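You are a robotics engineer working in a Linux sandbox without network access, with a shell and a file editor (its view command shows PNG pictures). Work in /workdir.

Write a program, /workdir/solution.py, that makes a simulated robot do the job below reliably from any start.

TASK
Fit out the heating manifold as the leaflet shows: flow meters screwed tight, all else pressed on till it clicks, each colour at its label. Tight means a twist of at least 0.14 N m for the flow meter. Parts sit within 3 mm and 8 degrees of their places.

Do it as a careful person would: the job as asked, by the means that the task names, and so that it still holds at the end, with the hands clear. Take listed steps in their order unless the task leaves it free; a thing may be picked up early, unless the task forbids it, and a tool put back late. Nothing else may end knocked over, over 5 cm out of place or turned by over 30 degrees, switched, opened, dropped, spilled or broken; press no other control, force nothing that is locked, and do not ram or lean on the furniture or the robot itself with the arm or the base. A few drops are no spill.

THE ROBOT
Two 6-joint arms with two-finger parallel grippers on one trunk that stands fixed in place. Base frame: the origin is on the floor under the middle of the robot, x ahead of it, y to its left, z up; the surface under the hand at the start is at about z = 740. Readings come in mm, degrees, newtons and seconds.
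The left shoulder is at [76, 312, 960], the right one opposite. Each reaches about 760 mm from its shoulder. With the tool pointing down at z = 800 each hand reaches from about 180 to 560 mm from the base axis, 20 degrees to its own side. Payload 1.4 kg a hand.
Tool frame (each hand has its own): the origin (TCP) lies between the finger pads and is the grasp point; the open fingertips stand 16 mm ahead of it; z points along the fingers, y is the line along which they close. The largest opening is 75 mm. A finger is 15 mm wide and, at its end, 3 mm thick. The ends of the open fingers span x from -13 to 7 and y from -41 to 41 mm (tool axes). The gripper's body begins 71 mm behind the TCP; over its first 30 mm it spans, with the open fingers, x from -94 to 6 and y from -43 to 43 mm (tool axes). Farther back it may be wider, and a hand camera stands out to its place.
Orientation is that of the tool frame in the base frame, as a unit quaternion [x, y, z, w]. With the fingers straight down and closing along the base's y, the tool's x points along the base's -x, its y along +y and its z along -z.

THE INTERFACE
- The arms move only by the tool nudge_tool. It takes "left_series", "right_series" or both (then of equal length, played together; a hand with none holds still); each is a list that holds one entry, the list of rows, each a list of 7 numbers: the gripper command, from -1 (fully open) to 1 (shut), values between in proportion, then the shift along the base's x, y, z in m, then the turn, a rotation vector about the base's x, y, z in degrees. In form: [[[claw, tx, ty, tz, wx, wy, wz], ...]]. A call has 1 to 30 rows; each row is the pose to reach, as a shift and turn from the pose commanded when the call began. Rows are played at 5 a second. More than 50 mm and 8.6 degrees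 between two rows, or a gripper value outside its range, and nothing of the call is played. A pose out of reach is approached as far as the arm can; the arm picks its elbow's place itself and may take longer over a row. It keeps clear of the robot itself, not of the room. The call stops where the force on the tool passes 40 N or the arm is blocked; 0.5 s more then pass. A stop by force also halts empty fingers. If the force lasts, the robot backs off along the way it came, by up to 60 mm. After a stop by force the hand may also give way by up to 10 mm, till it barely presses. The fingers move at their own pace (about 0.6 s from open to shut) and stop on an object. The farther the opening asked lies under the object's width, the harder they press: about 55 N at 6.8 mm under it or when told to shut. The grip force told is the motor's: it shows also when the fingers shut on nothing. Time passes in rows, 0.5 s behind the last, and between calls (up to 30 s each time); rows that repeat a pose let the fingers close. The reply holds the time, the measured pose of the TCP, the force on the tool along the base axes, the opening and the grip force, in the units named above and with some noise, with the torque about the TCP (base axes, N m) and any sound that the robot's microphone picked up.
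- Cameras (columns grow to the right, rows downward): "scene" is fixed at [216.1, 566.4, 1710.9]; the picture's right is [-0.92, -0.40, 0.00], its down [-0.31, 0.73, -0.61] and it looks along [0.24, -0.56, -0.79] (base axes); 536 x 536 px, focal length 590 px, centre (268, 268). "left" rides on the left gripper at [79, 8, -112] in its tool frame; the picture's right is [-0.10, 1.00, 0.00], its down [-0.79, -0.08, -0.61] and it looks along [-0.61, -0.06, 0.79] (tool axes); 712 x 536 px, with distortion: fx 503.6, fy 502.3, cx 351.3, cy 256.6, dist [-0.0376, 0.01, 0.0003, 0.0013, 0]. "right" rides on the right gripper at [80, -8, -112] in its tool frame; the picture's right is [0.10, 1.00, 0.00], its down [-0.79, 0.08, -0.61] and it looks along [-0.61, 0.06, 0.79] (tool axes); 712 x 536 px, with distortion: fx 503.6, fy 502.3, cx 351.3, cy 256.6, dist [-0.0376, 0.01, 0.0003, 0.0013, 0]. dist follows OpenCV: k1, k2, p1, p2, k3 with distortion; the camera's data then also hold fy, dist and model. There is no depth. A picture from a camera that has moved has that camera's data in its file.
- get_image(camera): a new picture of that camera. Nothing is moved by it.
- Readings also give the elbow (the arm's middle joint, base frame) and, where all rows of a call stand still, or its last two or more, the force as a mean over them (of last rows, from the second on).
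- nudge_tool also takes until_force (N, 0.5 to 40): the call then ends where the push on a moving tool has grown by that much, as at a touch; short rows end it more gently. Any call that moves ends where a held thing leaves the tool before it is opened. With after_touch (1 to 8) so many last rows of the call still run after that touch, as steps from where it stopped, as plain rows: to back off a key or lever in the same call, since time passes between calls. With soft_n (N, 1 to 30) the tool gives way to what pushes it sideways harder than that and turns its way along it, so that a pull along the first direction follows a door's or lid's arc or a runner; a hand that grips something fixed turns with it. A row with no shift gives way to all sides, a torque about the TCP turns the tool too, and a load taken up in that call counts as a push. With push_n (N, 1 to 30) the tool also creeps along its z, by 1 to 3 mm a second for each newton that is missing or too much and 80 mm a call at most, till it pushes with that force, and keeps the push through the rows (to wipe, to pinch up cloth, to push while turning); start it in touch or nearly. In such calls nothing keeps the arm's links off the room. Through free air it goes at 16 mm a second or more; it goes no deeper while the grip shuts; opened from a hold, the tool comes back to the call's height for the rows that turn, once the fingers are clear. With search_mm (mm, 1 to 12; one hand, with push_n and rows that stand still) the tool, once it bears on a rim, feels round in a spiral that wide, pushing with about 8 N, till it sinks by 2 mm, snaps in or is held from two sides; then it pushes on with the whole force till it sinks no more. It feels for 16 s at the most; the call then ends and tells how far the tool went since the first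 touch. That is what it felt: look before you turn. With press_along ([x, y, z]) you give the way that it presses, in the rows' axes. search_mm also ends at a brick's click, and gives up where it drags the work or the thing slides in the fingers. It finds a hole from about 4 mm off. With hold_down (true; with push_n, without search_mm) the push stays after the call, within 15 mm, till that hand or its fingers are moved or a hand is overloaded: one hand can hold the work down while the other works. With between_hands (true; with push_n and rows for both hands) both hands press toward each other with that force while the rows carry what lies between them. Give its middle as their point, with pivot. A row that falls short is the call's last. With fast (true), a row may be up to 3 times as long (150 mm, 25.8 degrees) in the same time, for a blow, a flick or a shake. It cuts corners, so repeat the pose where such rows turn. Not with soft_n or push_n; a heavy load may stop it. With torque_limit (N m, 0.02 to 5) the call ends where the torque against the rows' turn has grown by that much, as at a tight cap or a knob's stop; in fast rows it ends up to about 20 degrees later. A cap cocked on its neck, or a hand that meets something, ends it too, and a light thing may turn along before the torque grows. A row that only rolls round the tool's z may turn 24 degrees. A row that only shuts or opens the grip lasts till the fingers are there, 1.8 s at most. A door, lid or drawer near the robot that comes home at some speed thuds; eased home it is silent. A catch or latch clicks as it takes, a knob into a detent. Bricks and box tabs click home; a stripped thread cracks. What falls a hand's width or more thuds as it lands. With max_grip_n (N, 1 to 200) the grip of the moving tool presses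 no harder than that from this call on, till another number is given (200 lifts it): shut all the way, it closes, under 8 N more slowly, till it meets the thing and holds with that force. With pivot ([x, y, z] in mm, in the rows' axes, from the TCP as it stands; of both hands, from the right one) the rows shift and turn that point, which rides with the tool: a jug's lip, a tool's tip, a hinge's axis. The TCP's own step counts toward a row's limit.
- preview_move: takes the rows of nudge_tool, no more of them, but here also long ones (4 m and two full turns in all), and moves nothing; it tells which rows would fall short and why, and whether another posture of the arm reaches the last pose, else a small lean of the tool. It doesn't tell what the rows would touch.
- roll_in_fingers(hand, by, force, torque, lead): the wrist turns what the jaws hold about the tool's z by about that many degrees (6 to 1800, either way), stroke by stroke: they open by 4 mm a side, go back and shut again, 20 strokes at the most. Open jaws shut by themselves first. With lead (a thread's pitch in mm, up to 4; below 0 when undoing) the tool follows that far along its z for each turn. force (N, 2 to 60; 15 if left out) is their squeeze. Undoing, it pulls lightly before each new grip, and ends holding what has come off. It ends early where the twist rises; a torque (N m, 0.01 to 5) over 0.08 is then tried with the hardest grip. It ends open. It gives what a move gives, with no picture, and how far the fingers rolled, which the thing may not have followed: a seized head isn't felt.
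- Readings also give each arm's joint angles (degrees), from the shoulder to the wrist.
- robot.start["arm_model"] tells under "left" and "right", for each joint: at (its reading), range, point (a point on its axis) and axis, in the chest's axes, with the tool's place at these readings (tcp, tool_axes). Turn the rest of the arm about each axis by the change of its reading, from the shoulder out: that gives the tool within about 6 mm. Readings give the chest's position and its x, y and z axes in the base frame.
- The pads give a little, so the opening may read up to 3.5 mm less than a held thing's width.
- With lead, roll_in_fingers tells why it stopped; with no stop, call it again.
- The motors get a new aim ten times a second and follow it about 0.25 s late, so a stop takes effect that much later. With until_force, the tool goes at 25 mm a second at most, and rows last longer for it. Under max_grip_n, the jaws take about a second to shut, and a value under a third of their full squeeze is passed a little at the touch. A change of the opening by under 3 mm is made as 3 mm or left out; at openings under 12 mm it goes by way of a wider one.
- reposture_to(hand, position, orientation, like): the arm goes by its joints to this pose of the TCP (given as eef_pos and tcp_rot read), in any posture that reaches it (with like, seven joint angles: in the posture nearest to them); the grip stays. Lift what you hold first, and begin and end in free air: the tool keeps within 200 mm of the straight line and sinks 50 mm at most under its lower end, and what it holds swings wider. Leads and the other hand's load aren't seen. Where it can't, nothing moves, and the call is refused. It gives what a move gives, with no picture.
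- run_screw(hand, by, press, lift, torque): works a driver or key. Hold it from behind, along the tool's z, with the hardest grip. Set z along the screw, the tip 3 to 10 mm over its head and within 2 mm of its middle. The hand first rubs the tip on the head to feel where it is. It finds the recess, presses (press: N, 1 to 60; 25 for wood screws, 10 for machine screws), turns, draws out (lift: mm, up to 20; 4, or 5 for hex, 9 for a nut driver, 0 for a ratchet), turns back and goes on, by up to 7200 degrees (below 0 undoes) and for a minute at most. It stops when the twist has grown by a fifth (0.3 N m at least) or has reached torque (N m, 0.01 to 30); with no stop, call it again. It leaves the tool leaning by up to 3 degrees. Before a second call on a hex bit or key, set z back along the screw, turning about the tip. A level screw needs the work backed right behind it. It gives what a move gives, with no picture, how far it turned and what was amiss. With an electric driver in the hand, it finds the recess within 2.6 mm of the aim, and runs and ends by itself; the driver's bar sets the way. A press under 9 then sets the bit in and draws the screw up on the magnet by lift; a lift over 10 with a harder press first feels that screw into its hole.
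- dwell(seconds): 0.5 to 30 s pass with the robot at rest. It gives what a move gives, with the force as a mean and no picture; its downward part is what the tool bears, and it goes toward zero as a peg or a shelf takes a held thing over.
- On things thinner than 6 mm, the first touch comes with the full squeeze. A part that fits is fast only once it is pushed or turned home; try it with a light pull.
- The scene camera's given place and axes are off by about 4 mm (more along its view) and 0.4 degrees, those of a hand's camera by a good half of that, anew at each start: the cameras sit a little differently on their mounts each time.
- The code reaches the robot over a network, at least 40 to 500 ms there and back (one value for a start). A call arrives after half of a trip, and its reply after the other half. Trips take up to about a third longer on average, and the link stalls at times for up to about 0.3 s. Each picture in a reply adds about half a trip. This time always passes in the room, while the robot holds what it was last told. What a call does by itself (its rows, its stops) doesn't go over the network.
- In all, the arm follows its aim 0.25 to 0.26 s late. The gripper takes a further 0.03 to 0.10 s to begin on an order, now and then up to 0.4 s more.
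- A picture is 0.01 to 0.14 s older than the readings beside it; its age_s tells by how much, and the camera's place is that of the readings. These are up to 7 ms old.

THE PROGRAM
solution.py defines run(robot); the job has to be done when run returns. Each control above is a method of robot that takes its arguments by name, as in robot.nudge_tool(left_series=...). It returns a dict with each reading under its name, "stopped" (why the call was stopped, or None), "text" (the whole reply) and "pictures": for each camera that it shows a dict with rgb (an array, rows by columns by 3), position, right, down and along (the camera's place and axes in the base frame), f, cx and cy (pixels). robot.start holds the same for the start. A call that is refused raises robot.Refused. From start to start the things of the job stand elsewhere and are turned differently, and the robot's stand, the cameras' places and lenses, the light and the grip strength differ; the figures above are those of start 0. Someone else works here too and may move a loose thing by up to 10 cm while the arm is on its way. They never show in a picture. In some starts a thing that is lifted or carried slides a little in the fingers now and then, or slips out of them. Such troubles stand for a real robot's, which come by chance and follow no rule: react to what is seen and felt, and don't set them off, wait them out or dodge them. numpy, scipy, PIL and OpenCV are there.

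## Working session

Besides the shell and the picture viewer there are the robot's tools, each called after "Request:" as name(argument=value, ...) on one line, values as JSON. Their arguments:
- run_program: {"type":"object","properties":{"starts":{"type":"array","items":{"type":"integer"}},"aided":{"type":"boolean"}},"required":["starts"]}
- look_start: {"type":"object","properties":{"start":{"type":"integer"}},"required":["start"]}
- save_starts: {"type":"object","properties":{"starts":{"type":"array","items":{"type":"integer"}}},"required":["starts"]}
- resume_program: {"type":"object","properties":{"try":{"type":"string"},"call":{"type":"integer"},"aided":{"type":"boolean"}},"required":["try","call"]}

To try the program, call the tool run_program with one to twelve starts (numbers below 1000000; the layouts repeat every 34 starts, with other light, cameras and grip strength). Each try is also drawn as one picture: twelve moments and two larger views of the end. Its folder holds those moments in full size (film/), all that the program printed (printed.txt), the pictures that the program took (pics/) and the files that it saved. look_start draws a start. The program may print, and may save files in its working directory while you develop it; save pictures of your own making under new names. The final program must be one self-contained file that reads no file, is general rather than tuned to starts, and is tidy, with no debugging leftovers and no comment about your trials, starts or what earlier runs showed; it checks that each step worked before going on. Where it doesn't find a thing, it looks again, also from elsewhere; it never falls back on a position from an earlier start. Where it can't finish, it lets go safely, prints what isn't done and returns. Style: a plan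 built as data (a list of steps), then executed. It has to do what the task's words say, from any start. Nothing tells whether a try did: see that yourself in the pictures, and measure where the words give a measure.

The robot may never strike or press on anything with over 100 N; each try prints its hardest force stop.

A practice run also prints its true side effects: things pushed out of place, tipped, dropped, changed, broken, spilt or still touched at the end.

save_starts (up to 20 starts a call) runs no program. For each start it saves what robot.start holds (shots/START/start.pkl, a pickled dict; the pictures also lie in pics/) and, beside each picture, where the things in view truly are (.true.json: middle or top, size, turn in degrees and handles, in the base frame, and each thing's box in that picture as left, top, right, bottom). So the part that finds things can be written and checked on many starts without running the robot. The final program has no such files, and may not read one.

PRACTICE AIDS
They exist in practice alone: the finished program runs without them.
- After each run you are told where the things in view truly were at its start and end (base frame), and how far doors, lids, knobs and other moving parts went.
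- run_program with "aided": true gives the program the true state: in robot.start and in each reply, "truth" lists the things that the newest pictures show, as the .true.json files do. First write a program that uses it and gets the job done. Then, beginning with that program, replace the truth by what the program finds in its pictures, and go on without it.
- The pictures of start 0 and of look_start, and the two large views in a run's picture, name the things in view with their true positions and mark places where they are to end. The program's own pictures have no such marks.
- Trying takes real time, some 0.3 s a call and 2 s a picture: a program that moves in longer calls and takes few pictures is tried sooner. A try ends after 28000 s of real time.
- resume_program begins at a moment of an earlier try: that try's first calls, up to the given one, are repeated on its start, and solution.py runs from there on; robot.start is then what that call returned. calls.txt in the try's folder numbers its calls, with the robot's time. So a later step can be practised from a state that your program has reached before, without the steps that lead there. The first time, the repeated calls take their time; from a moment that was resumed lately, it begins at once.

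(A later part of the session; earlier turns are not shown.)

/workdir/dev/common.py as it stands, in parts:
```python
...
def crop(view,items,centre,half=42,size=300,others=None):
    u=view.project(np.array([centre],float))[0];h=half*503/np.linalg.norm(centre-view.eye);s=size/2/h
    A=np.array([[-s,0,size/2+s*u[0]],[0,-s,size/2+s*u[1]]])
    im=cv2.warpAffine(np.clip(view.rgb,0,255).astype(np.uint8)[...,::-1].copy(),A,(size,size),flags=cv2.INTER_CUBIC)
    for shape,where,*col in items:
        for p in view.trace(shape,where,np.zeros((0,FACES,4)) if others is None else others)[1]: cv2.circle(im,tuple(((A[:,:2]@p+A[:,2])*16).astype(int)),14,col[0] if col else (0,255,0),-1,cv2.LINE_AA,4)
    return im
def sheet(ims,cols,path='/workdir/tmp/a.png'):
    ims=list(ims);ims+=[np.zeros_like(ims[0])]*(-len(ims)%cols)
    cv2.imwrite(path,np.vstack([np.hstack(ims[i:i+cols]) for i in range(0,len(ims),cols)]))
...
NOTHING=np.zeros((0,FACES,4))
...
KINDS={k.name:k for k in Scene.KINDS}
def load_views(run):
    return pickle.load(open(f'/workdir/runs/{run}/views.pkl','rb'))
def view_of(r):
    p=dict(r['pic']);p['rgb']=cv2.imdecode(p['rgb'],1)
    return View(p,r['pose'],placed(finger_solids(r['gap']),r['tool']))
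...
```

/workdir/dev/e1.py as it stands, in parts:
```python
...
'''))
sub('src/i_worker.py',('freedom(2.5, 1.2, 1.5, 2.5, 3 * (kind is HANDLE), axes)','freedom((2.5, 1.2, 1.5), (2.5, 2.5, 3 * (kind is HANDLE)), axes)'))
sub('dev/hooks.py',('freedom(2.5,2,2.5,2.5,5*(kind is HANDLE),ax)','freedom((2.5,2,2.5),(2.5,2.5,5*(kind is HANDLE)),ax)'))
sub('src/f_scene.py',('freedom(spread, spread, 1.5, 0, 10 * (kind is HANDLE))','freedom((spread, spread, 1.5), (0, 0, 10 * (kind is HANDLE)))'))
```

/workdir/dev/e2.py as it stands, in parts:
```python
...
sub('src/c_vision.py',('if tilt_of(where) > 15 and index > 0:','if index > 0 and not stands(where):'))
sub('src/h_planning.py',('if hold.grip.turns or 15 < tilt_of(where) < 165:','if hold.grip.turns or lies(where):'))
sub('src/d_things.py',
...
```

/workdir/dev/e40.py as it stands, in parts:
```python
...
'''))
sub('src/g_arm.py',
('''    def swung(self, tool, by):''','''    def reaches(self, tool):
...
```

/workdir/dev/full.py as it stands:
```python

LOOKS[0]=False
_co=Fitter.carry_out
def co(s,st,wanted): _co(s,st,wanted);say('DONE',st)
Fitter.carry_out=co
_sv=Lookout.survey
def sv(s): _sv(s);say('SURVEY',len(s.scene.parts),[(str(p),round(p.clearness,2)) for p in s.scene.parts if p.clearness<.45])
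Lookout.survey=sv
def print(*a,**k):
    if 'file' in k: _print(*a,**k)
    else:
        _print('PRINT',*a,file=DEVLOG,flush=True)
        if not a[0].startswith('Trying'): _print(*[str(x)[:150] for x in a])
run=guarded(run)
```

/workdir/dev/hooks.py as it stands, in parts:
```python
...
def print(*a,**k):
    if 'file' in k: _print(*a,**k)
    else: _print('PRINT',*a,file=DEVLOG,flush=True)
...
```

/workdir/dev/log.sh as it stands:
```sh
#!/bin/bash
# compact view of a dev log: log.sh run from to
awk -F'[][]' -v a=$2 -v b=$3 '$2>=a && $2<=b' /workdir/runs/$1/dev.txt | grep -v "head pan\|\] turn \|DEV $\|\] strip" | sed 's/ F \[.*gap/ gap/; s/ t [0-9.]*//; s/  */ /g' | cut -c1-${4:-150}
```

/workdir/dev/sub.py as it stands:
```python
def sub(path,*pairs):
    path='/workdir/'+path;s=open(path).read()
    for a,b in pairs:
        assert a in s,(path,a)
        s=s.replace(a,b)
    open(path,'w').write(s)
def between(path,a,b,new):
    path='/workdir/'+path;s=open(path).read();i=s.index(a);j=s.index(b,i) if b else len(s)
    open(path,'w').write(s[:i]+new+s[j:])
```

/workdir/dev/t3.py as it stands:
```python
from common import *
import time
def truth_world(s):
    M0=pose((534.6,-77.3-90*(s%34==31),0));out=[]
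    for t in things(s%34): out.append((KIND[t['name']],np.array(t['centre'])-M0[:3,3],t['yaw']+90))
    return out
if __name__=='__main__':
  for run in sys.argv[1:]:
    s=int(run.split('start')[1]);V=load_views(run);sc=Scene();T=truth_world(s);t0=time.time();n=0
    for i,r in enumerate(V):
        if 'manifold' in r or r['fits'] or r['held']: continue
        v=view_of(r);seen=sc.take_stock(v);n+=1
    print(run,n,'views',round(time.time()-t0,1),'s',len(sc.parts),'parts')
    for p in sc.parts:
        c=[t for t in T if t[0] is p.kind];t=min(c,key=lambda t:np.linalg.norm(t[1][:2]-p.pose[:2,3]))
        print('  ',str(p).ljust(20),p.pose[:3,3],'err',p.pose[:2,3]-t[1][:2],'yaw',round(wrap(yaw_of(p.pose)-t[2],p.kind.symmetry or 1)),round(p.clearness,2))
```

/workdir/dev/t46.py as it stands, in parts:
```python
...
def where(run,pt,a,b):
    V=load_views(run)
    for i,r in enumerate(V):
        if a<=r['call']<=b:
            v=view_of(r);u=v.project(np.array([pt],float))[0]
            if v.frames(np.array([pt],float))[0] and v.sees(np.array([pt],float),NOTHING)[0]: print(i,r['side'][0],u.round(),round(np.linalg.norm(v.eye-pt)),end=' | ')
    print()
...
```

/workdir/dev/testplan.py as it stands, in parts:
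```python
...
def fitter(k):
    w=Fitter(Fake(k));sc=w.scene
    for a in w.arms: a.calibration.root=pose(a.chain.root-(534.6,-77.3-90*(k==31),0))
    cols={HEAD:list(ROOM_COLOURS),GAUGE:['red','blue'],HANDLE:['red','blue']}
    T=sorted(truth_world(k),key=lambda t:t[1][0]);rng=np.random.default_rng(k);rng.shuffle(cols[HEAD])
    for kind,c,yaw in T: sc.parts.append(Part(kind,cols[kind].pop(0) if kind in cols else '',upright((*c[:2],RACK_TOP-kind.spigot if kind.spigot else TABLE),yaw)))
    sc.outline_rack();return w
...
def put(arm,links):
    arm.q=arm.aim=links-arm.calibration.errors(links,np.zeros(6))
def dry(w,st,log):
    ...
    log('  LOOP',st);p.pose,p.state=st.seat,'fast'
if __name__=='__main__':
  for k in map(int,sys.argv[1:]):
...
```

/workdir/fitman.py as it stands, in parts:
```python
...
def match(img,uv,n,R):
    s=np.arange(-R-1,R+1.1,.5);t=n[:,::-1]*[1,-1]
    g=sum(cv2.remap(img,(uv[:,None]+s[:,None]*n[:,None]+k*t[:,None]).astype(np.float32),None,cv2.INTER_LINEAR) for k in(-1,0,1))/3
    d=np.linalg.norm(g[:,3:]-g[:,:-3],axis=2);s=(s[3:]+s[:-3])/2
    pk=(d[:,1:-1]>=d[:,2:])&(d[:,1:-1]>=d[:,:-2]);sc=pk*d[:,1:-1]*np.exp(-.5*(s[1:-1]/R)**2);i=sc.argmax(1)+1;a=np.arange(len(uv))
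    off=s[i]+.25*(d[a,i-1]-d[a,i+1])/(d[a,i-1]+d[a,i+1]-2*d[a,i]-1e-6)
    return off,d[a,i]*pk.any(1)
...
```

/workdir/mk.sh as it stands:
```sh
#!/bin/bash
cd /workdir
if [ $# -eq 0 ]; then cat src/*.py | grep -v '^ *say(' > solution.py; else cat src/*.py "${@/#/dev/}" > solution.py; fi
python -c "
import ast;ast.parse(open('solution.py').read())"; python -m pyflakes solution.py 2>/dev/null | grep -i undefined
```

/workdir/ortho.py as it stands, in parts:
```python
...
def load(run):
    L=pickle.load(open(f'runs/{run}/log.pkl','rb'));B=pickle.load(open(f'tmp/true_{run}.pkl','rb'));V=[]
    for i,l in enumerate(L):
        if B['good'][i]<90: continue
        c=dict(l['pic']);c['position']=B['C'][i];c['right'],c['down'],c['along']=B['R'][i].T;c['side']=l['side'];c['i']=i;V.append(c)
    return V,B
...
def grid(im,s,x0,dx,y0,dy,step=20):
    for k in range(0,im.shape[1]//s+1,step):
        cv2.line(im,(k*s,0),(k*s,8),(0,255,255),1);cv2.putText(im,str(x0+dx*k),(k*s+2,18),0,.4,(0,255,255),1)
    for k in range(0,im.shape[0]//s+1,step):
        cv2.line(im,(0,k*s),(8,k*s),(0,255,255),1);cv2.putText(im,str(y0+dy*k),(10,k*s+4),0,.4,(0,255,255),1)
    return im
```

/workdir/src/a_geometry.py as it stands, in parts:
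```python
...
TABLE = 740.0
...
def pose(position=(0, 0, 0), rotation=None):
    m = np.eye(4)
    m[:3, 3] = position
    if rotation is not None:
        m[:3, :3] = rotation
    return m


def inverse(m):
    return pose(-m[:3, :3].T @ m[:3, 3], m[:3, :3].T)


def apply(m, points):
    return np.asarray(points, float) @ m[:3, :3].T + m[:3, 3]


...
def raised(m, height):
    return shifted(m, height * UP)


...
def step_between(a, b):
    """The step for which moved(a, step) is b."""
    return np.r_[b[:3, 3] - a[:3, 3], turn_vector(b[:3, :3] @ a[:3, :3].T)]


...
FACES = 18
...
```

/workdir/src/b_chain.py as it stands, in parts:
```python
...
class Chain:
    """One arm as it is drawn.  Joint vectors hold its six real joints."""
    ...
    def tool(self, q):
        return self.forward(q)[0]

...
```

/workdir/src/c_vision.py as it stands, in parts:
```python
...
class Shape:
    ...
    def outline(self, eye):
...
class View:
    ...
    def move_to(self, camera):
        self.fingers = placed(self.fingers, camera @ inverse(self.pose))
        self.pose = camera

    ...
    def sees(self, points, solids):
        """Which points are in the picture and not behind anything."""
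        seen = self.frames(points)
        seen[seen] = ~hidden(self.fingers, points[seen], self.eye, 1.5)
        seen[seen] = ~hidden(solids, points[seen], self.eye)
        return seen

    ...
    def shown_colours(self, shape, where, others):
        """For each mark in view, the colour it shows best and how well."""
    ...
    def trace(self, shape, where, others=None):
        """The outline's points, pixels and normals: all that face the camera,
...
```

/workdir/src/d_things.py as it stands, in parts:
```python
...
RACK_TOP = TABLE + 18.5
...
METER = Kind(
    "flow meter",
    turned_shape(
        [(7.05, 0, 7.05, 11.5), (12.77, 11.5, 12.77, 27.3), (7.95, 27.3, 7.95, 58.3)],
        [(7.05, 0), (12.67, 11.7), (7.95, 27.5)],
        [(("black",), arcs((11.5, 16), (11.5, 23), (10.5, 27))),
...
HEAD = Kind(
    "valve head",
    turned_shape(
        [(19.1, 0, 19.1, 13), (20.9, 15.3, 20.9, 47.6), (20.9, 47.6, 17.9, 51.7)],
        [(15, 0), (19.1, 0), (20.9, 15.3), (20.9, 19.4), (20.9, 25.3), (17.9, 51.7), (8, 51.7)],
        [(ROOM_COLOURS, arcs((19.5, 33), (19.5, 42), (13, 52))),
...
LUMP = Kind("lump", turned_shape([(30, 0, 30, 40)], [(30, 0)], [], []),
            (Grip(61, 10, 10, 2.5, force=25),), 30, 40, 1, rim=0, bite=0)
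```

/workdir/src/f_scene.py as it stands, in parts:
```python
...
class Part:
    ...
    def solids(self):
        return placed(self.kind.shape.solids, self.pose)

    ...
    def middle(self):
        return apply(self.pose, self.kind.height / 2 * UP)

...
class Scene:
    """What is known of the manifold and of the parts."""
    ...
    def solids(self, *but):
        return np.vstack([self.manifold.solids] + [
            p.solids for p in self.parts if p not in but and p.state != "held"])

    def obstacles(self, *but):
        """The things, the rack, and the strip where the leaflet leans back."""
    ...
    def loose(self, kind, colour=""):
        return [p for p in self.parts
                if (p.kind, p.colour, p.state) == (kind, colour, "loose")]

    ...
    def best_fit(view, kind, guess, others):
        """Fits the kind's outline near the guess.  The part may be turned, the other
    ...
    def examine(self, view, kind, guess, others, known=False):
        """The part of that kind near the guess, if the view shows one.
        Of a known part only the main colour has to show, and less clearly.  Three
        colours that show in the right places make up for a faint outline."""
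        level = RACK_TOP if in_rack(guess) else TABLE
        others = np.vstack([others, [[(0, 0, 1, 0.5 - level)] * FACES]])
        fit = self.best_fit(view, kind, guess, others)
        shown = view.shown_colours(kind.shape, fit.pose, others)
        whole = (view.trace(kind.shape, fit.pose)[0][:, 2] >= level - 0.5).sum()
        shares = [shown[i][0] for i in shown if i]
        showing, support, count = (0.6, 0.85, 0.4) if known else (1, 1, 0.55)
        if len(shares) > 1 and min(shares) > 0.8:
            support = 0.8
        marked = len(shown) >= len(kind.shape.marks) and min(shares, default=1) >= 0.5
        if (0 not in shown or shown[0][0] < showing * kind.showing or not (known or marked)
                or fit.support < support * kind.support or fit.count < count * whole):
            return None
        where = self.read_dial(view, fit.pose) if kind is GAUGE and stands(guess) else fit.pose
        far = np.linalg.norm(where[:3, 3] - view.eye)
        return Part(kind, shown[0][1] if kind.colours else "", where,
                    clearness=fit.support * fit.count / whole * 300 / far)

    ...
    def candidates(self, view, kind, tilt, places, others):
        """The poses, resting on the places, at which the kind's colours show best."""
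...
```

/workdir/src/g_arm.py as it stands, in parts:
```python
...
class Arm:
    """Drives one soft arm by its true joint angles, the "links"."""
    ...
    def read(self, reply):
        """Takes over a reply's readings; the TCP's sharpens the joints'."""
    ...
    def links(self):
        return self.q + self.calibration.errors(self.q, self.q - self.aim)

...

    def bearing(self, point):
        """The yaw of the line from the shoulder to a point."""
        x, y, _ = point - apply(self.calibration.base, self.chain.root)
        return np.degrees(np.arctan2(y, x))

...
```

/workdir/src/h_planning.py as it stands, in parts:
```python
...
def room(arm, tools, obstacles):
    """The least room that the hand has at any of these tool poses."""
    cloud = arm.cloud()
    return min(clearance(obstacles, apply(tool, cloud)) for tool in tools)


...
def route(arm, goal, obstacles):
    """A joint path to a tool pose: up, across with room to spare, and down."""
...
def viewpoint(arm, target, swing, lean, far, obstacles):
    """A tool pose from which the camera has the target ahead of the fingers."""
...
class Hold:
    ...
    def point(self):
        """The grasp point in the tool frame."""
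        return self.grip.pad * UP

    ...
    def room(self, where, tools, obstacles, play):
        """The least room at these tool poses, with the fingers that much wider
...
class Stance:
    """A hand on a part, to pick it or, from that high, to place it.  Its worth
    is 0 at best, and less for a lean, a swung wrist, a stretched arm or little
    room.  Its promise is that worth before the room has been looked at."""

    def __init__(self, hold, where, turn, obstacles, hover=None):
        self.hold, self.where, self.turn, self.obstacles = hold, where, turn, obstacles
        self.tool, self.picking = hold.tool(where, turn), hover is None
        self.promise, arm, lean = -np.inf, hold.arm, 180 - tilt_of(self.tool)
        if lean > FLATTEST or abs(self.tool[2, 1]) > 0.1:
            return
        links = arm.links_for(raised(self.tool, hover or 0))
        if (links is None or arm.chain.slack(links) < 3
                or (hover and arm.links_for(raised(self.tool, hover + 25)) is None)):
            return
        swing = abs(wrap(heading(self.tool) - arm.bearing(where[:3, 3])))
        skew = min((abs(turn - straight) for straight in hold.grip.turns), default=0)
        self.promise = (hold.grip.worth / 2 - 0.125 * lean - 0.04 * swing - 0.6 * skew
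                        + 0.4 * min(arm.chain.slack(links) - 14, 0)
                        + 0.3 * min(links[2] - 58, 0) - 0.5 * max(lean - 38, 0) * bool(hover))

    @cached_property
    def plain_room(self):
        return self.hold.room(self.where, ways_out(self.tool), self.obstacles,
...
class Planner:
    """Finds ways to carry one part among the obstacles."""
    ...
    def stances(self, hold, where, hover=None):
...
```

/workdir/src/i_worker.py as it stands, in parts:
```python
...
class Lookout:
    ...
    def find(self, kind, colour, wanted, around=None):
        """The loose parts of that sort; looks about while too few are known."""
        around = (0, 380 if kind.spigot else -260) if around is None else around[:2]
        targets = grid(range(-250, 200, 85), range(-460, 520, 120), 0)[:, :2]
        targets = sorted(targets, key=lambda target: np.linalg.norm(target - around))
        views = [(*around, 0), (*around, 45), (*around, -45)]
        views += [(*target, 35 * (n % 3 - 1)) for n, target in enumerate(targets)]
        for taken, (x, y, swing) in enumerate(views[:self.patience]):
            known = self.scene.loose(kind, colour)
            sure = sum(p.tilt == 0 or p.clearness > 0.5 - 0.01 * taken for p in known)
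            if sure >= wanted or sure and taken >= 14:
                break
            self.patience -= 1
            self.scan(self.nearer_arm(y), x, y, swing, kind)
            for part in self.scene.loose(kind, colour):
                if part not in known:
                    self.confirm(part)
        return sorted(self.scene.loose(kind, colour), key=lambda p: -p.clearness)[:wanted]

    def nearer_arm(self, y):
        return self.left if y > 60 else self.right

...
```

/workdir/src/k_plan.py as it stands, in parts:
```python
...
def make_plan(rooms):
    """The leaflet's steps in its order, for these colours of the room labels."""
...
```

View /workdir/runs/036_start270/film.png

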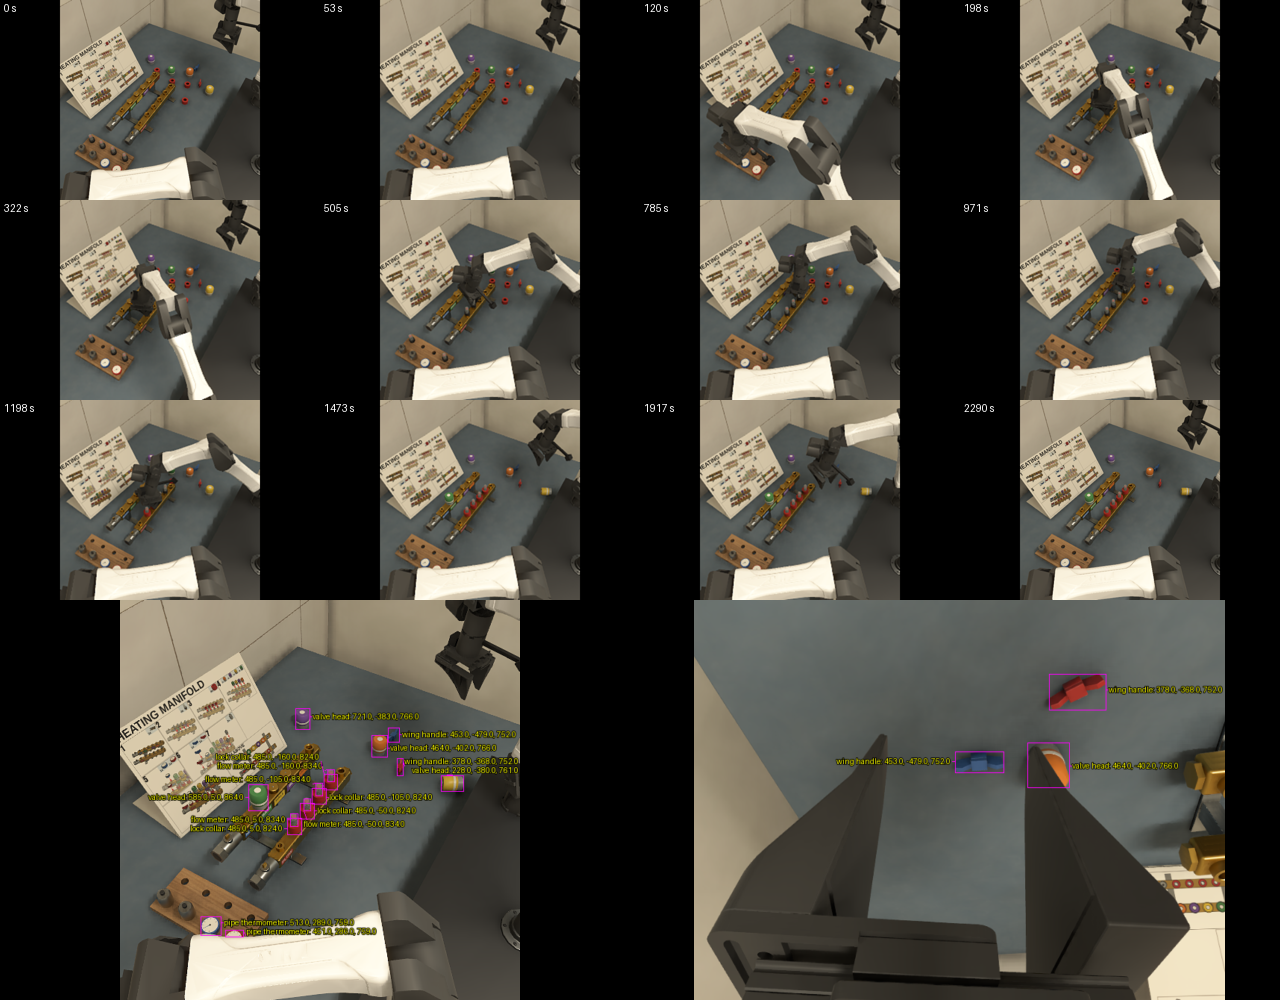

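```bash
cd /workdir/dev; cat > t54.py <<'E'
from common import *
V=load_views('036_start270');xs=np.arange(200,-345,-25);ys=np.arange(575,-580,-25);P=grid(xs,ys,760);n=np.zeros(len(P),int);S=Scene().solids()
for r in V:
    if 643<=r['call']<=835:
        v=view_of(r);n+=v.sees(P,S)&v.sees(P+(0,0,15),S)&(np.linalg.norm(P-v.eye,axis=1)<480)
N=n.reshape(len(ys),len(xs)).T
for x,row in zip(xs,N): print('%4d '%x,''.join(str(min(k,9)) if k else '.' for k in row))
print(sum(643<=r['call']<=835 for r in V))
E
python t54.py; cat > t55.py <<'E'
src=open('testplan.py').read().split("def dry")[0];exec(src)
w=fitter(19);sc=w.scene;sc.parts=[];sc.rack=sc.rack[:0];O=sc.obstacles()
def ok(x,y):
    lump=Part(LUMP,'',pose((x,y,TABLE)));P=Planner(w.arms,lump,O)
    S=sorted((s for h in P.holds for s in P.stances(h,lump.pose)),key=lambda s:-s.promise)
    return ' ' if not S else '#' if any(s.worth>-np.inf for s in S) else '.'
ys=range(600,-600,-50)
for x in (-240,-270,-300,-330): print('%4d '%x,' '.join(ok(x,y) for y in ys),flush=True)
E
time timeout 500 python t55.py
```

```text
 200  44557567778669875555455789988547578967554434432
 175  45567778677878877798746689988767678977565444443
 150  55568888677987556798787676576466788977565754444
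 125  56567888779975334434444553332334788856876755444
 100  576667799998651............12247999977768997553
  75  687755698999761..............169999995799877431
  50  57887658899886876556643276877799999978779986521
  25  44575447676688999999999999997787999689999997323
   0  34557766556887598989889885332268999999898976433
 -25  44556775454999122222222211....59999999999986554
 -50  35567877457999................89999999999776665
 -75  34568876658999999998999999999999999989999756665
-100  34478876677999999999999999999999999887997755555
-125  33688877766899999999999998999999998778986765443
-150  22456666555599999999999987579999998567889743223
-175  22144666554488899999999996436998886565577533333
-200  22234466555457799999989897665687654555567543223
-225  22334455555554677888888997654445444455566454442
-250  12223454544433355679987886554332244444446444433
-275  22223323344322244567777996653321123443332334333
-300  22222222222222234445657776663211111212112333222
-325  22222111...111.11223456665432........1112233321
57
-240  # # # # # # # # # # # # # # # # # # # # # # # #
-270  # # # # # # # # # # # # # # # # # # # # # # # #
-300  # # # # # # # # # # # # # # # # # # # # # # # #
-330  # #     # # # # # # # # # # # # # #     # # # #
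real	0m19.366s
user	0m19.479s
sys	0m0.059s
```

```bash
cd /workdir/dev; python - <<'E'
from sub import *
sub('src/i_worker.py',('grid(range(-250, 200, 85), range(-460, 520, 120), 0)','grid(range(-305, 200, 80), range(-460, 520, 120), 0)'))
E
cat > t56.py <<'E'
src=open('testplan.py').read().split("if __name__")[0];exec(src)
V=load_views('036_start270');w=fitter(32);sc=w.scene;R={s:[r for r in V if r['side']==s and r['gap']>50][-1] for s in ('left','right')}
xs=np.arange(-200,-345,-20);ys=np.arange(575,-580,-25);P=grid(xs,ys,760);n=np.zeros(len(P),int);S=sc.solids();O=sc.obstacles()
for k,(x,y) in enumerate(grid(range(-305,-140,80),range(-460,520,120),0)[:,:2]):
    arm=w.nearer_arm(y);t=viewpoint(arm,np.array([x,y,760.]),35*(k%3-1),14,340,O)
    if t is None: print('none',x,y);continue
    put(arm,Arm.PARKED)
    try: route(arm,t,O)
    except Trouble: print('no route',x,y);continue
    r=R[arm.side];v=view_of(r);v.move_to(t@inverse(r['tool'])@r['pose'])
    n+=np.all([v.sees(P+d,NOTHING) for d in ((20,0,0),(-20,0,0),(0,20,0),(0,-20,0))],0)&(np.linalg.norm(P-v.eye,axis=1)<480)
for x,row in zip(xs,n.reshape(len(ys),len(xs)).T): print('%4d '%x,''.join(str(min(k,9)) if k else '.' for k in row))
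r=V[108];sc.parts=[Part(KINDS[k],c,p,s) for k,c,p,s in r['parts']];v=view_of(r)
G=sc.candidates(v,HEAD,90,grid(np.arange(-320,-290,3.5),np.arange(-320,-290,3.5),TABLE),sc.solids());p=max(filter(None,(sc.examine(v,HEAD,g,sc.solids()) for g in G[:20])),key=lambda p:p.clearness);sc.parts.append(p)
dry(w,make_plan(['green','yellow','purple','orange'])[9],print)
E
time timeout 550 python t56.py | cut -c1-170
```

```text
-200  46665654556655555465667889666555667764323344321
-220  46665562345555445567779977665544556533343443221
-240  45655542234555446689999887665444435533344444323
-260  24354332333454345699999877655323334222223444443
-280  33212223222343455799999656543222222211223344332
-300  31111223333432455599999655222222221111113224322
-320  11111122333433345579997554221122222.22222222222
-340  11111112233343335666654433221..1111122212211.11
   yellow valve head [-331.00 -317.00  762.00] t90 r g42/38 lean 56 30>45 w -13.8 to [-185.00   70.00] t0 5s 
   yellow valve head [-185.00   70.00  740.00] t0 r g42/42 lean 38 45>45 w -10.4 to [50.00 27.50] t0 2s 
real	0m11.382s
user	0m11.149s
sys	0m0.257s
```

```bash
cd /workdir/dev; cat > t57.py <<'E'
from common import *
import re
np.set_printoptions(precision=1)
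rows=[]
for d in sorted(glob.glob('/workdir/runs/03[56]*')):
    if not os.path.exists(d+'/plays.pkl'): continue
    for p in pickle.load(open(d+'/plays.pkl','rb')):
        if p['who']!='push': continue
        c=Chain(p['side']);t0=c.tool(p['q0']);E=[step_between(t0,c.tool(a)) for a in p['aims']];e=[np.linalg.norm(x[:3]) for x in E];a=[np.linalg.norm(x[3:]) for x in E]
        m=p['stop'] and re.search(r'row (\d+)',p['stop'])
        rows.append((d[-3:],p['call'],p['side'][0],round(max(e)),round(max(a)),(p['aims'][6]-p['q0']).round(1),m and m[1],p['q0'][2].round()))
S=[r for r in rows if r[6]];N=[r for r in rows if not r[6]]
print(len(S),len(N))
for r in sorted(S,key=lambda r:r[3])[:8]+sorted(S,key=lambda r:r[3])[-3:]: print('stop',*r)
for r in sorted(N,key=lambda r:-r[3])[:6]: print('free',*r)
E
python t57.py; ./log.sh 036_start262 895 941 170 | grep -v "held\|pick\|>>" | head -14; grep -h "pushed" ../runs/036_start262/dev.txt | tail -4 | cut -c1-150
```

```text
39 298
stop 264 530 r 145 19 [ 0.2 12.8  6.4 -0.4 -1.8 -0.1] 10 64.0
stop 268 893 r 168 31 [ 0.1 11.4  7.6 11.7  0.2  0.3] 10 57.0
stop 262 885 r 170 31 [-0.1 11.5  7.7 11.8  0.0  0.1] 10 58.0
stop 269 772 l 173 28 [ 0.1 12.0  7.0  8.8  0.4 -0.1] 10 58.0
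stop 267 951 r 180 34 [-0.0 12.1  7.5 14.1  0.2 -0.1] 9 59.0
stop 264 964 r 190 32 [-0.1 14.1  7.9 10.4  0.1  0.3] 9 61.0
stop 254 714 r 191 36 [ 0.2 12.1  7.4 15.5  5.4  0.3] 10 64.0
stop 274 824 l 213 40 [-0.0 12.5  8.3 18.9 -3.9 -0.2] 9 67.0
stop 262 953 l 348 60 [ 0.2 18.6  8.9 32.7  2.4  0.1] 11 42.0
stop 262 939 l 350 61 [ 0.4 19.1  7.9 33.8  2.8 -0.0] 11 44.0
stop 272 964 l 350 62 [ 0.1 19.2  8.8 33.6  2.4  0.1] 11 40.0
free 262 924 l 256 38 [ 0.2  4.2 24.8  9.3  1.7  0.2] None 27.0
free 254 687 r 230 41 [-0.3 10.5  8.7 21.0  3.3  0.7] None 94.0
free 262 593 r 230 45 [ 0.0 10.1  7.5 27.3 -0.8 -0.2] None 125.0
free 263 654 r 227 45 [ 0.1 10.3  7.4 27.0 -0.3 -0.3] None 122.0
free 267 709 r 222 40 [-0.1 10.6  8.6 20.0  3.8  0.6] None 86.0
free 274 662 r 221 38 [ 0.2 10.2  8.9 18.9  3.6  0.1] None 93.0
[900] at [-0.6 -0.9 -0.3 -0.2 -0.2 -0.0] gap 45.6 grip 0.0
[901] shut [-0.7 -0.9 -0.3 -0.2 -0.2 -0.0] gap 30.4 grip 59.6
[907] view 128 left manifold [-0.4 1.6 -1.0 0.2 -0.0 0.0]
[909] view 129 left manifold None
[909] over [ 1.8 -1.1 8.5 -0.1 -0.2 0.2] gap 30.4 grip 59.6
[910] landed [ 0.1 -0.2 -2.1 0.8 0.4 0.1] gap 30.4 grip 59.7
[912] pushed 25 [-4.2 4.8 7.8 0.9 0.5 0.0] gap 30.4 grip 59.3 stopped in row 13 (left hand): the arm was blocked; the commanded pose is now the measured one
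[914] pushed 31 [-4.2 4.4 7.6 0.8 0.5 -0.0] gap 30.4 grip 59.3 stopped in row 11 (left hand): the arm was blocked; the commanded pose is now the measured one
[916] pushed 37 [-4.2 4.1 7.7 0.7 0.3 -0.0] gap 30.4 grip 59.9 stopped in row 10 (left hand): the arm was blocked; the commanded pose is now the measured one
[918] view 130 left manifold None
[923] over [-1.6 -0.0 -2.6 2.3 1.6 -0.4] gap 30.4 grip 59.5
[924] landed [ 1.2 -2.4 -5.0 1.8 1.4 -0.3] gap 30.4 grip 59.6
[925] pushed 25 [-0.5 1.6 -4.3 0.4 0.0 -0.2] gap 30.4 grip 59.1 None
[927] pushed 31 [-0.9 0.3 -4.8 -0.1 -0.3 -0.3] gap 30.4 grip 59.5 stopped in row 13 (left hand): the arm was blocked; the commanded pose is now the measured one
[983] pushed 37 [-0.3 -0.3  1.1 -0.1 -0.1 -0.1] F [ 3.3 -2.9  3.7] T [ 5 10  1] gap 30.4 grip 59.0 t 2219.3 stopped in row 11 (left hand): the arm was
[991] pushed 25 [ 0.1 -1.3 -6.0 -0.1 -0.2  0.2] F [ 1.4 -1.1  2.0] T [-1  5 -2] gap 30.4 grip 59.1 t 2239.8 stopped in row 14 (left hand): the arm was
[993] pushed 31 [ -3.6   3.0 -12.8   0.7   0.6   0.1] F [ 1.7 -1.6  3.6] T [0 5 0] gap 30.4 grip 58.9 t 2243.7 stopped in row 12 (left hand): the arm 
[995] pushed 37 [-3.2  1.9 -9.8  0.4  0.6  0.3] F [0.3 0.2 3.4] T [-24 -20   4] gap 30.4 grip 59.5 t 2247.4 stopped in row 11 (left hand): the arm was
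```

```bash
cd /workdir/dev; cat > t58.py <<'E'
import glob,re
for d in sorted(glob.glob('/workdir/runs/027*')+glob.glob('/workdir/runs/03[156]*')):
    out=[];cur='';snap=False
    for l in open(d+'/dev.txt'):
        m=re.match(r'\[(\d+)\] (.*)',l)
        if not m: continue
        t=m[2]
        if 'heard: snap' in t: snap=True
        if t.startswith('pushed'):
            f=t.split()[1];cur+={'25':'a','31':'b','37':'c'}[f].upper() if 'blocked' in t else {'25':'a','31':'b','37':'c'}[f];snap=False
        if t.startswith('DONE') and 'screw' not in t: out.append(cur[-7:]);cur=''
    print(d[-12:],'co',*out[:4],'| he',*out[4:8],'| ga',*out[8:10],'| ha',*out[10:12],'| ve',*out[12:])
E
python t58.py; ./log.sh 036_start264 836 925 100 | grep  "CARRY\|landed\|pushed\|TROUB" | cut -c1-100 | head -24
```

```text
027_start115 co a a a a | he a a a a | ga a a | ha a a | ve a a
027_start116 co ab ab a | he | ga | ha | ve
027_start122 co a a a ab | he a a a a | ga aB a | ha a abCa | ve a a
027_start124 co a ab a a | he aB a a a | ga a a | ha aB bCabCab | ve ab a
031_start183 co aB a ab a | he a a aB a | ga a a | ha a a | ve a a
031_start184 co a a a a | he a a a a | ga a a | ha a ab | ve a A
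031_start190 co a a a a | he a a a a | ga a a | ha a a | ve a a
031_start192 co a a a a | he aB aB aB a | ga a a | ha | ve
035_start248 co a ab a a | he a a aB a | ga a a | ha a a | ve ab a
035_start253 co a a a ab | he a a aB a | ga a a | ha a a | ve a ab
035_start254 co ab a a ab | he a a a aB | ga a a | ha a ab | ve a a
035_start256 co a a a a | he a a a a | ga a a | ha a a | ve a ab
035_start257 co a a a a | he a a a a | ga a a | ha a a | ve a
035_start259 co ab a a ab | he a a a a | ga a a | ha a ab | ve a a
035_start261 co a a a ab | he a a a a | ga a a | ha a a | ve ab ab
035_start269 co a a a a | he a a a a | ga A aB | ha a a | ve aB a
036_start262 co a a a ab | he a a a a | ga a a | ha a a | ve aB CABCABC
036_start263 co a a a ab | he a a a a | ga a a | ha a a | ve a A
036_start264 co ab abC a a | he a a a a | ga a a | ha a aBCa | ve abC a
036_start265 co a a ab a | he a a a a | ga a a | ha a ab | ve a a
036_start266 co a a a a | he a a aB ab | ga a a | ha a a | ve a a
036_start267 co a a a a | he a a a a | ga a a | ha a a | ve aB a
036_start268 co a ab ab a | he a a a a | ga a a | ha a a | ve aB a
036_start270 co a a ab a | he a | ga | ha | ve
036_start271 co a a a a | he a a a a | ga a ab | ha a a | ve ab a
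036_start272 co a a a a | he a a a a | ga a a | ha a a | ve a ABCa
036_start273 co a a a a | he a a a a | ga a a | ha a a | ve a ab
036_start274 co a a a a | he a a a a | ga a a | ha aB ab | ve a a
[837] pushed 37 [ 4.3 7.1 5.8 0.3 -3.9 1.8] gap 14.0 grip 51.1 stopped in row 12 (right hand): the a
[843] landed [ 0.8 -0.7 6.0 -0.4 0.9 -0.7] gap 14.0 grip 51.2
[848] landed [-0.5 1.5 6.0 1.1 0.1 0.7] gap 14.0 grip 50.8
[854] landed [ 1.7 3.2 6.0 0.4 0.4 -0.4] gap 14.0 grip 51.3
[860] landed [-0.8 4.3 5.5 1.9 0.2 1.2] gap 14.0 grip 50.7
[868] landed [ 1.3 0.1 5.9 -0.5 0.5 -0.8] gap 14.0 grip 50.9
[876] landed [ 2.5 4.4 5.4 2.1 -0.6 1.1] gap 14.0 grip 51.2
[880] landed [2.9 2.8 8.6 1.3 0.5 2.8] gap 14.0 grip 51.2
[881] TROUBLE press on the red wing handle at the flow bar the part does not go home
[889] CARRY press on the red wing handle at the flow bar red wing handle [-168.0 92.0 740.0] t0 l g1
[894] TROUBLE press on the red wing handle at the flow bar the part is not where it was
[894] CARRY press on the red wing handle at the flow bar red wing handle [-160.0 89.0 741.0] t0 l g1
[914] landed [-0.7 0.9 0.1 0.2 0.5 -0.3] gap 14.1 grip 51.3
[917] landed [ -0.5 -0.9 -10.1 0.2 1.1 0.2] gap 14.1 grip 51.2
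[918] pushed 25 [-0.6 -1.7 0.2 -0.1 0.4 0.2] gap 14.1 grip 51.8 None
[921] CARRY press on the air vent at the return bar air vent [ 21.0 433.0 746.0] t0 l g32/33 lean 14
```

```bash
cd /workdir/dev; ./log.sh 036_start263 272 335 150 | grep -v "DEV"; ./log.sh 036_start271 272 292 120; ./log.sh 036_start272 780 795 120
```

```text
[285] >> stopped in row 7 (right hand): the held thing left the tool; the commanded pose is now the measured one
[286] TROUBLE screw in the flow meter at circuit 2 the right arm was stopped
[286] TURN right 18 21 [np.float64(107.40733593709518)]
[301] DONE screw in the flow meter at circuit 2
[301] CARRY screw in the flow meter at circuit 3 flow meter [-24.0 337.0 747.0] t0 l g25/21 lean 34 -8>-53 w -13.4 to [-50.0 -27.5] t0
[306] pick 37 flow meter [-0.3 1.3 9.9 0.0 0.0 0.0] 0.52 
[308] pick 38 flow meter [ 0.7 0.0 -0.7 0.0 0.0 0.0] 0.53 
[313] at [-2.1 0.3 -2.0 0.6 -0.2 0.0] gap 38.6 grip 0.1
[314] shut [-2.2 0.4 -1.9 0.6 -0.2 0.1] gap 15.0 grip 50.9
[319] TROUBLE screw in the flow meter at circuit 3 the fingers do not get hold of the part
[319] CARRY screw in the flow meter at circuit 3 flow meter [-85.0 350.0 747.0] t0 l g25/21 lean 34 -0>-53 w -13.4 to [-50.0 -27.5] t0
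[322] pick 40 flow meter [0.7 1.2 1.3 0.0 0.0 0.0] 1.02 
[324] pick 41 flow meter [ 0.1 -0.8 -0.1 0.0 0.0 0.0] 1.2 
[327] at [-1.3 -0.4 -0.5 0.0 -0.2 -0.1] gap 39.1 grip 0.0
[328] shut [-1.4 -0.5 -0.6 0.1 -0.2 -0.1] gap 24.1 grip 51.4
[330] held 42 [ 0.7 0.3 0.2 -0.0 -2.7 0.0] 0.52 74 tilt 2.63 
[333] held 43 [ 0.0 -0.4 0.1 0.0 -0.4 -0.0] 0.57 74 tilt 0.37 
[335] held 44 [-0.5 0.2 0.3 0.1 0.3 -0.0] 0.59 74 tilt 0.58 
[272] pick 36 flow meter [-0.8 -0.2 9.8 0.0 0.0 0.0] 0.56 
[274] pick 37 flow meter [ 0.0 -0.2 -1.4 0.0 0.0 0.0] 0.65 
[280] at [-0.2 1.0 0.5 0.9 -0.8 0.3] gap 39.4 grip 0.0
[281] shut [ 0.9 -0.1 -1.0 0.7 -1.1 0.4] gap 14.9 grip 53.8
[286] TROUBLE screw in the flow meter at circuit 3 the fingers do not get hold of the part
[286] CARRY screw in the flow meter at circuit 3 flow meter [-84.0 349.0 747.0] t0 l g25/21 lean 34 -8>-53 w -13.5 to [-
[289] pick 39 flow meter [ 2.6 -0.7 0.5 0.0 0.0 0.0] 1.1 
[291] pick 40 flow meter [ 0.1 0.2 -0.3 0.0 0.0 0.0] 1.29 
[783] pick 102 blue wing handle [-1.1 -0.7 0.4 0.0 0.0 -0.5] 0.98 
[785] pick 103 blue wing handle [-0.6 2.3 2.2 0.0 0.0 0.1] 1.08 
[788] at [-5.2 3.6 -4.3 0.3 1.1 0.1] gap 28.9 grip 0.0
[788] shut [-5.2 3.6 -4.3 0.3 1.1 0.1] gap 28.9 grip 0.0
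[793] TROUBLE press on the blue wing handle at the return bar the fingers do not get hold of the part
[793] CARRY press on the blue wing handle at the return bar blue wing handle [ -22.0 -405.0 739.0] t0 r g14/11 lean 38 -
```

```bash
cd /workdir/dev; cat > t59.py <<'E'
from common import *
ims=[]
for run,i in (('036_start263',37),('036_start271',36)):
    r=load_views(run)[i];sc=Scene();sc.parts=[Part(KINDS[k],c,p,s) for k,c,p,s in r['parts']];v=view_of(r);p=min(sc.loose(METER),key=lambda p:np.linalg.norm(p.middle[:2]-(-24,337)))
    oth=np.vstack([sc.solids(p),[[(0,0,1,0.5-RACK_TOP)]*FACES]])
    for h in (0,11.5):
        f=sc.best_fit(v,METER,raised(p.pose,h),oth);print(p.pose[:3,3],f.pose[:3,3],f.support,f.count,len(v.trace(METER.shape,f.pose)[0]),v.shown_colours(METER.shape,f.pose,oth))
        ims.append(crop(v,[(METER.shape,f.pose)],p.middle,60,330,oth))
sheet(ims,4)
E
python t59.py | cut -c1-200
```

```text
[-23.61 336.77 746.94] [-22.25 337.76 747.13] 0.5793031123807947 59 87 {1: (np.float32(1.0), 'pink')}
[-23.61 336.77 746.94] [-23.91 338.09 756.83] 0.4279618560491719 63 87 {0: (np.float32(0.40264422), 'black'), 1: (np.float32(0.0), 'pink')}
[-23.34 337.23 747.18] [-22.38 336.69 747.23] 0.6147682512796527 57 87 {1: (np.float32(0.9791667), 'pink')}
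[-23.34 337.23 747.18] [-24.23 337.00 757.05] 0.47484674432006607 62 87 {0: (np.float32(0.33333334), 'black'), 1: (np.float32(0.0), 'pink')}
```

View /workdir/tmp/a.png

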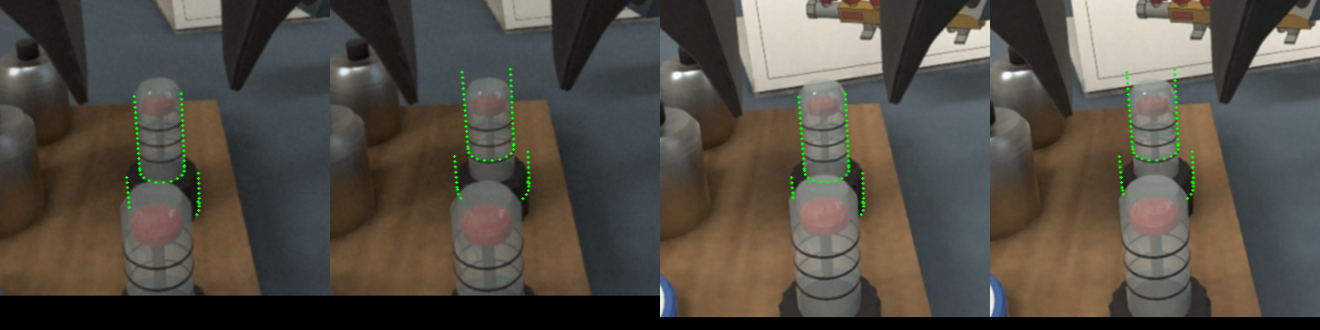

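```bash
cd /workdir/dev; python - <<'E'
from sub import *
sub('src/f_scene.py',('''        Of a known part only the main colour has to show, and less clearly.  Three
        colours that show in the right places make up for a faint outline."""''','''        Of a known part only one colour has to show, and less clearly.  Three
        colours that show in the right places make up for a faint outline."""'''),
('''        if (0 not in shown or shown[0][0] < showing * kind.showing or not (known or marked)
''','''        main = min(shown, default=0) if known and not kind.colours else 0
        if (main not in shown or shown[main][0] < showing * kind.showing or not (known or marked)
'''))
sub('src/h_planning.py',('''    is 0 at best, and less for a lean, a swung wrist, a stretched arm or little
    room.  Its promise is that worth before the room has been looked at."""
''','''    is 0 at best, and less for a lean, a swung wrist, a stretched arm or little
    room.  Its promise is that worth before the room has been looked at."""

    LEVER = 615.0       # farther from the shoulder, the arm is too weak to press
'''),('''                        + 0.3 * min(links[2] - 58, 0) - 0.5 * max(lean - 38, 0) * bool(hover))
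''','''                        + 0.3 * min(links[2] - 58, 0) - 0.5 * max(lean - 38, 0) * bool(hover))
        if hover and hold.kind is not METER:
            self.promise -= 0.4 * max(np.linalg.norm(arm.ray(where[:3, 3])) - self.LEVER, 0)
'''))
sub('src/g_arm.py',('''    def bearing(self, point):
        """The yaw of the line from the shoulder to a point."""
        x, y, _ = point - apply(self.calibration.base, self.chain.root)
        return''','''    def ray(self, point):
        """The line from the shoulder to a point, as seen from above."""
        return (point - apply(self.calibration.base, self.chain.root))[:2]

    def bearing(self, point):
        x, y = self.ray(point)
        return'''))
E
(timeout 560 python testplan.py 24 31 0 > ../tmp/p1.txt 2>&1 &) ; timeout 560 python testplan.py 32 19 26 > ../tmp/p2.txt 2>&1; sleep 20; cat ../tmp/p1.txt ../tmp/p2.txt | grep -c "to \["; grep -h "NOWAY\|LOOP\|ROUTE\|TIGHT\|LUMP\|Error" ../tmp/p1.txt ../tmp/p2.txt | cut -c1-150; grep -h "vent.*-137" ../tmp/p1.txt ../tmp/p2.txt | cut -c1-120
```

```text
123
24    air vent [-185.00   70.00  740.00] t0 r g32/39 lean 26 45>15 w -6.7 to [  50.00 -137.50] t0 2s 
24    air vent [-185.00   70.00  740.00] t0 r g32/33 lean 10 45>15 w -2.7 to [ -50.00 -137.50] t0 2s 
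31    air vent [-62.00 372.00 747.00] t0 r g32/39 lean 46 50>7 w -16.9 to [  50.00 -137.50] t0 2s 
31    air vent [-225.00   70.00  740.00] t0 r g32/33 lean 10 38>-0 w -2.6 to [ -50.00 -137.50] t0 2s 
32    air vent [-185.00   70.00  740.00] t0 r g32/39 lean 26 45>15 w -6.7 to [  50.00 -137.50] t0 2s 
32    air vent [-150.00   70.00  740.00] t0 r g32/39 lean 10 53>15 w -3.1 to [ -50.00 -137.50] t0 2s 
19    air vent [-185.00   70.00  740.00] t0 r g32/39 lean 26 45>15 w -6.7 to [  50.00 -137.50] t0 2s 
19    air vent [-150.00   70.00  740.00] t0 r g32/39 lean 10 53>15 w -3.1 to [ -50.00 -137.50] t0 2s 
26    air vent [-185.00   70.00  740.00] t0 r g32/39 lean 26 45>15 w -6.7 to [  50.00 -137.50] t0 2s 
26    air vent [-150.00   70.00  740.00] t0 r g32/39 lean 10 53>15 w -3.1 to [ -50.00 -137.50] t0 2s 
```

```bash
cd /workdir; ./mk.sh hooks.py full.py; cp -r src tmp/src_037
```

```text
(no output)
```

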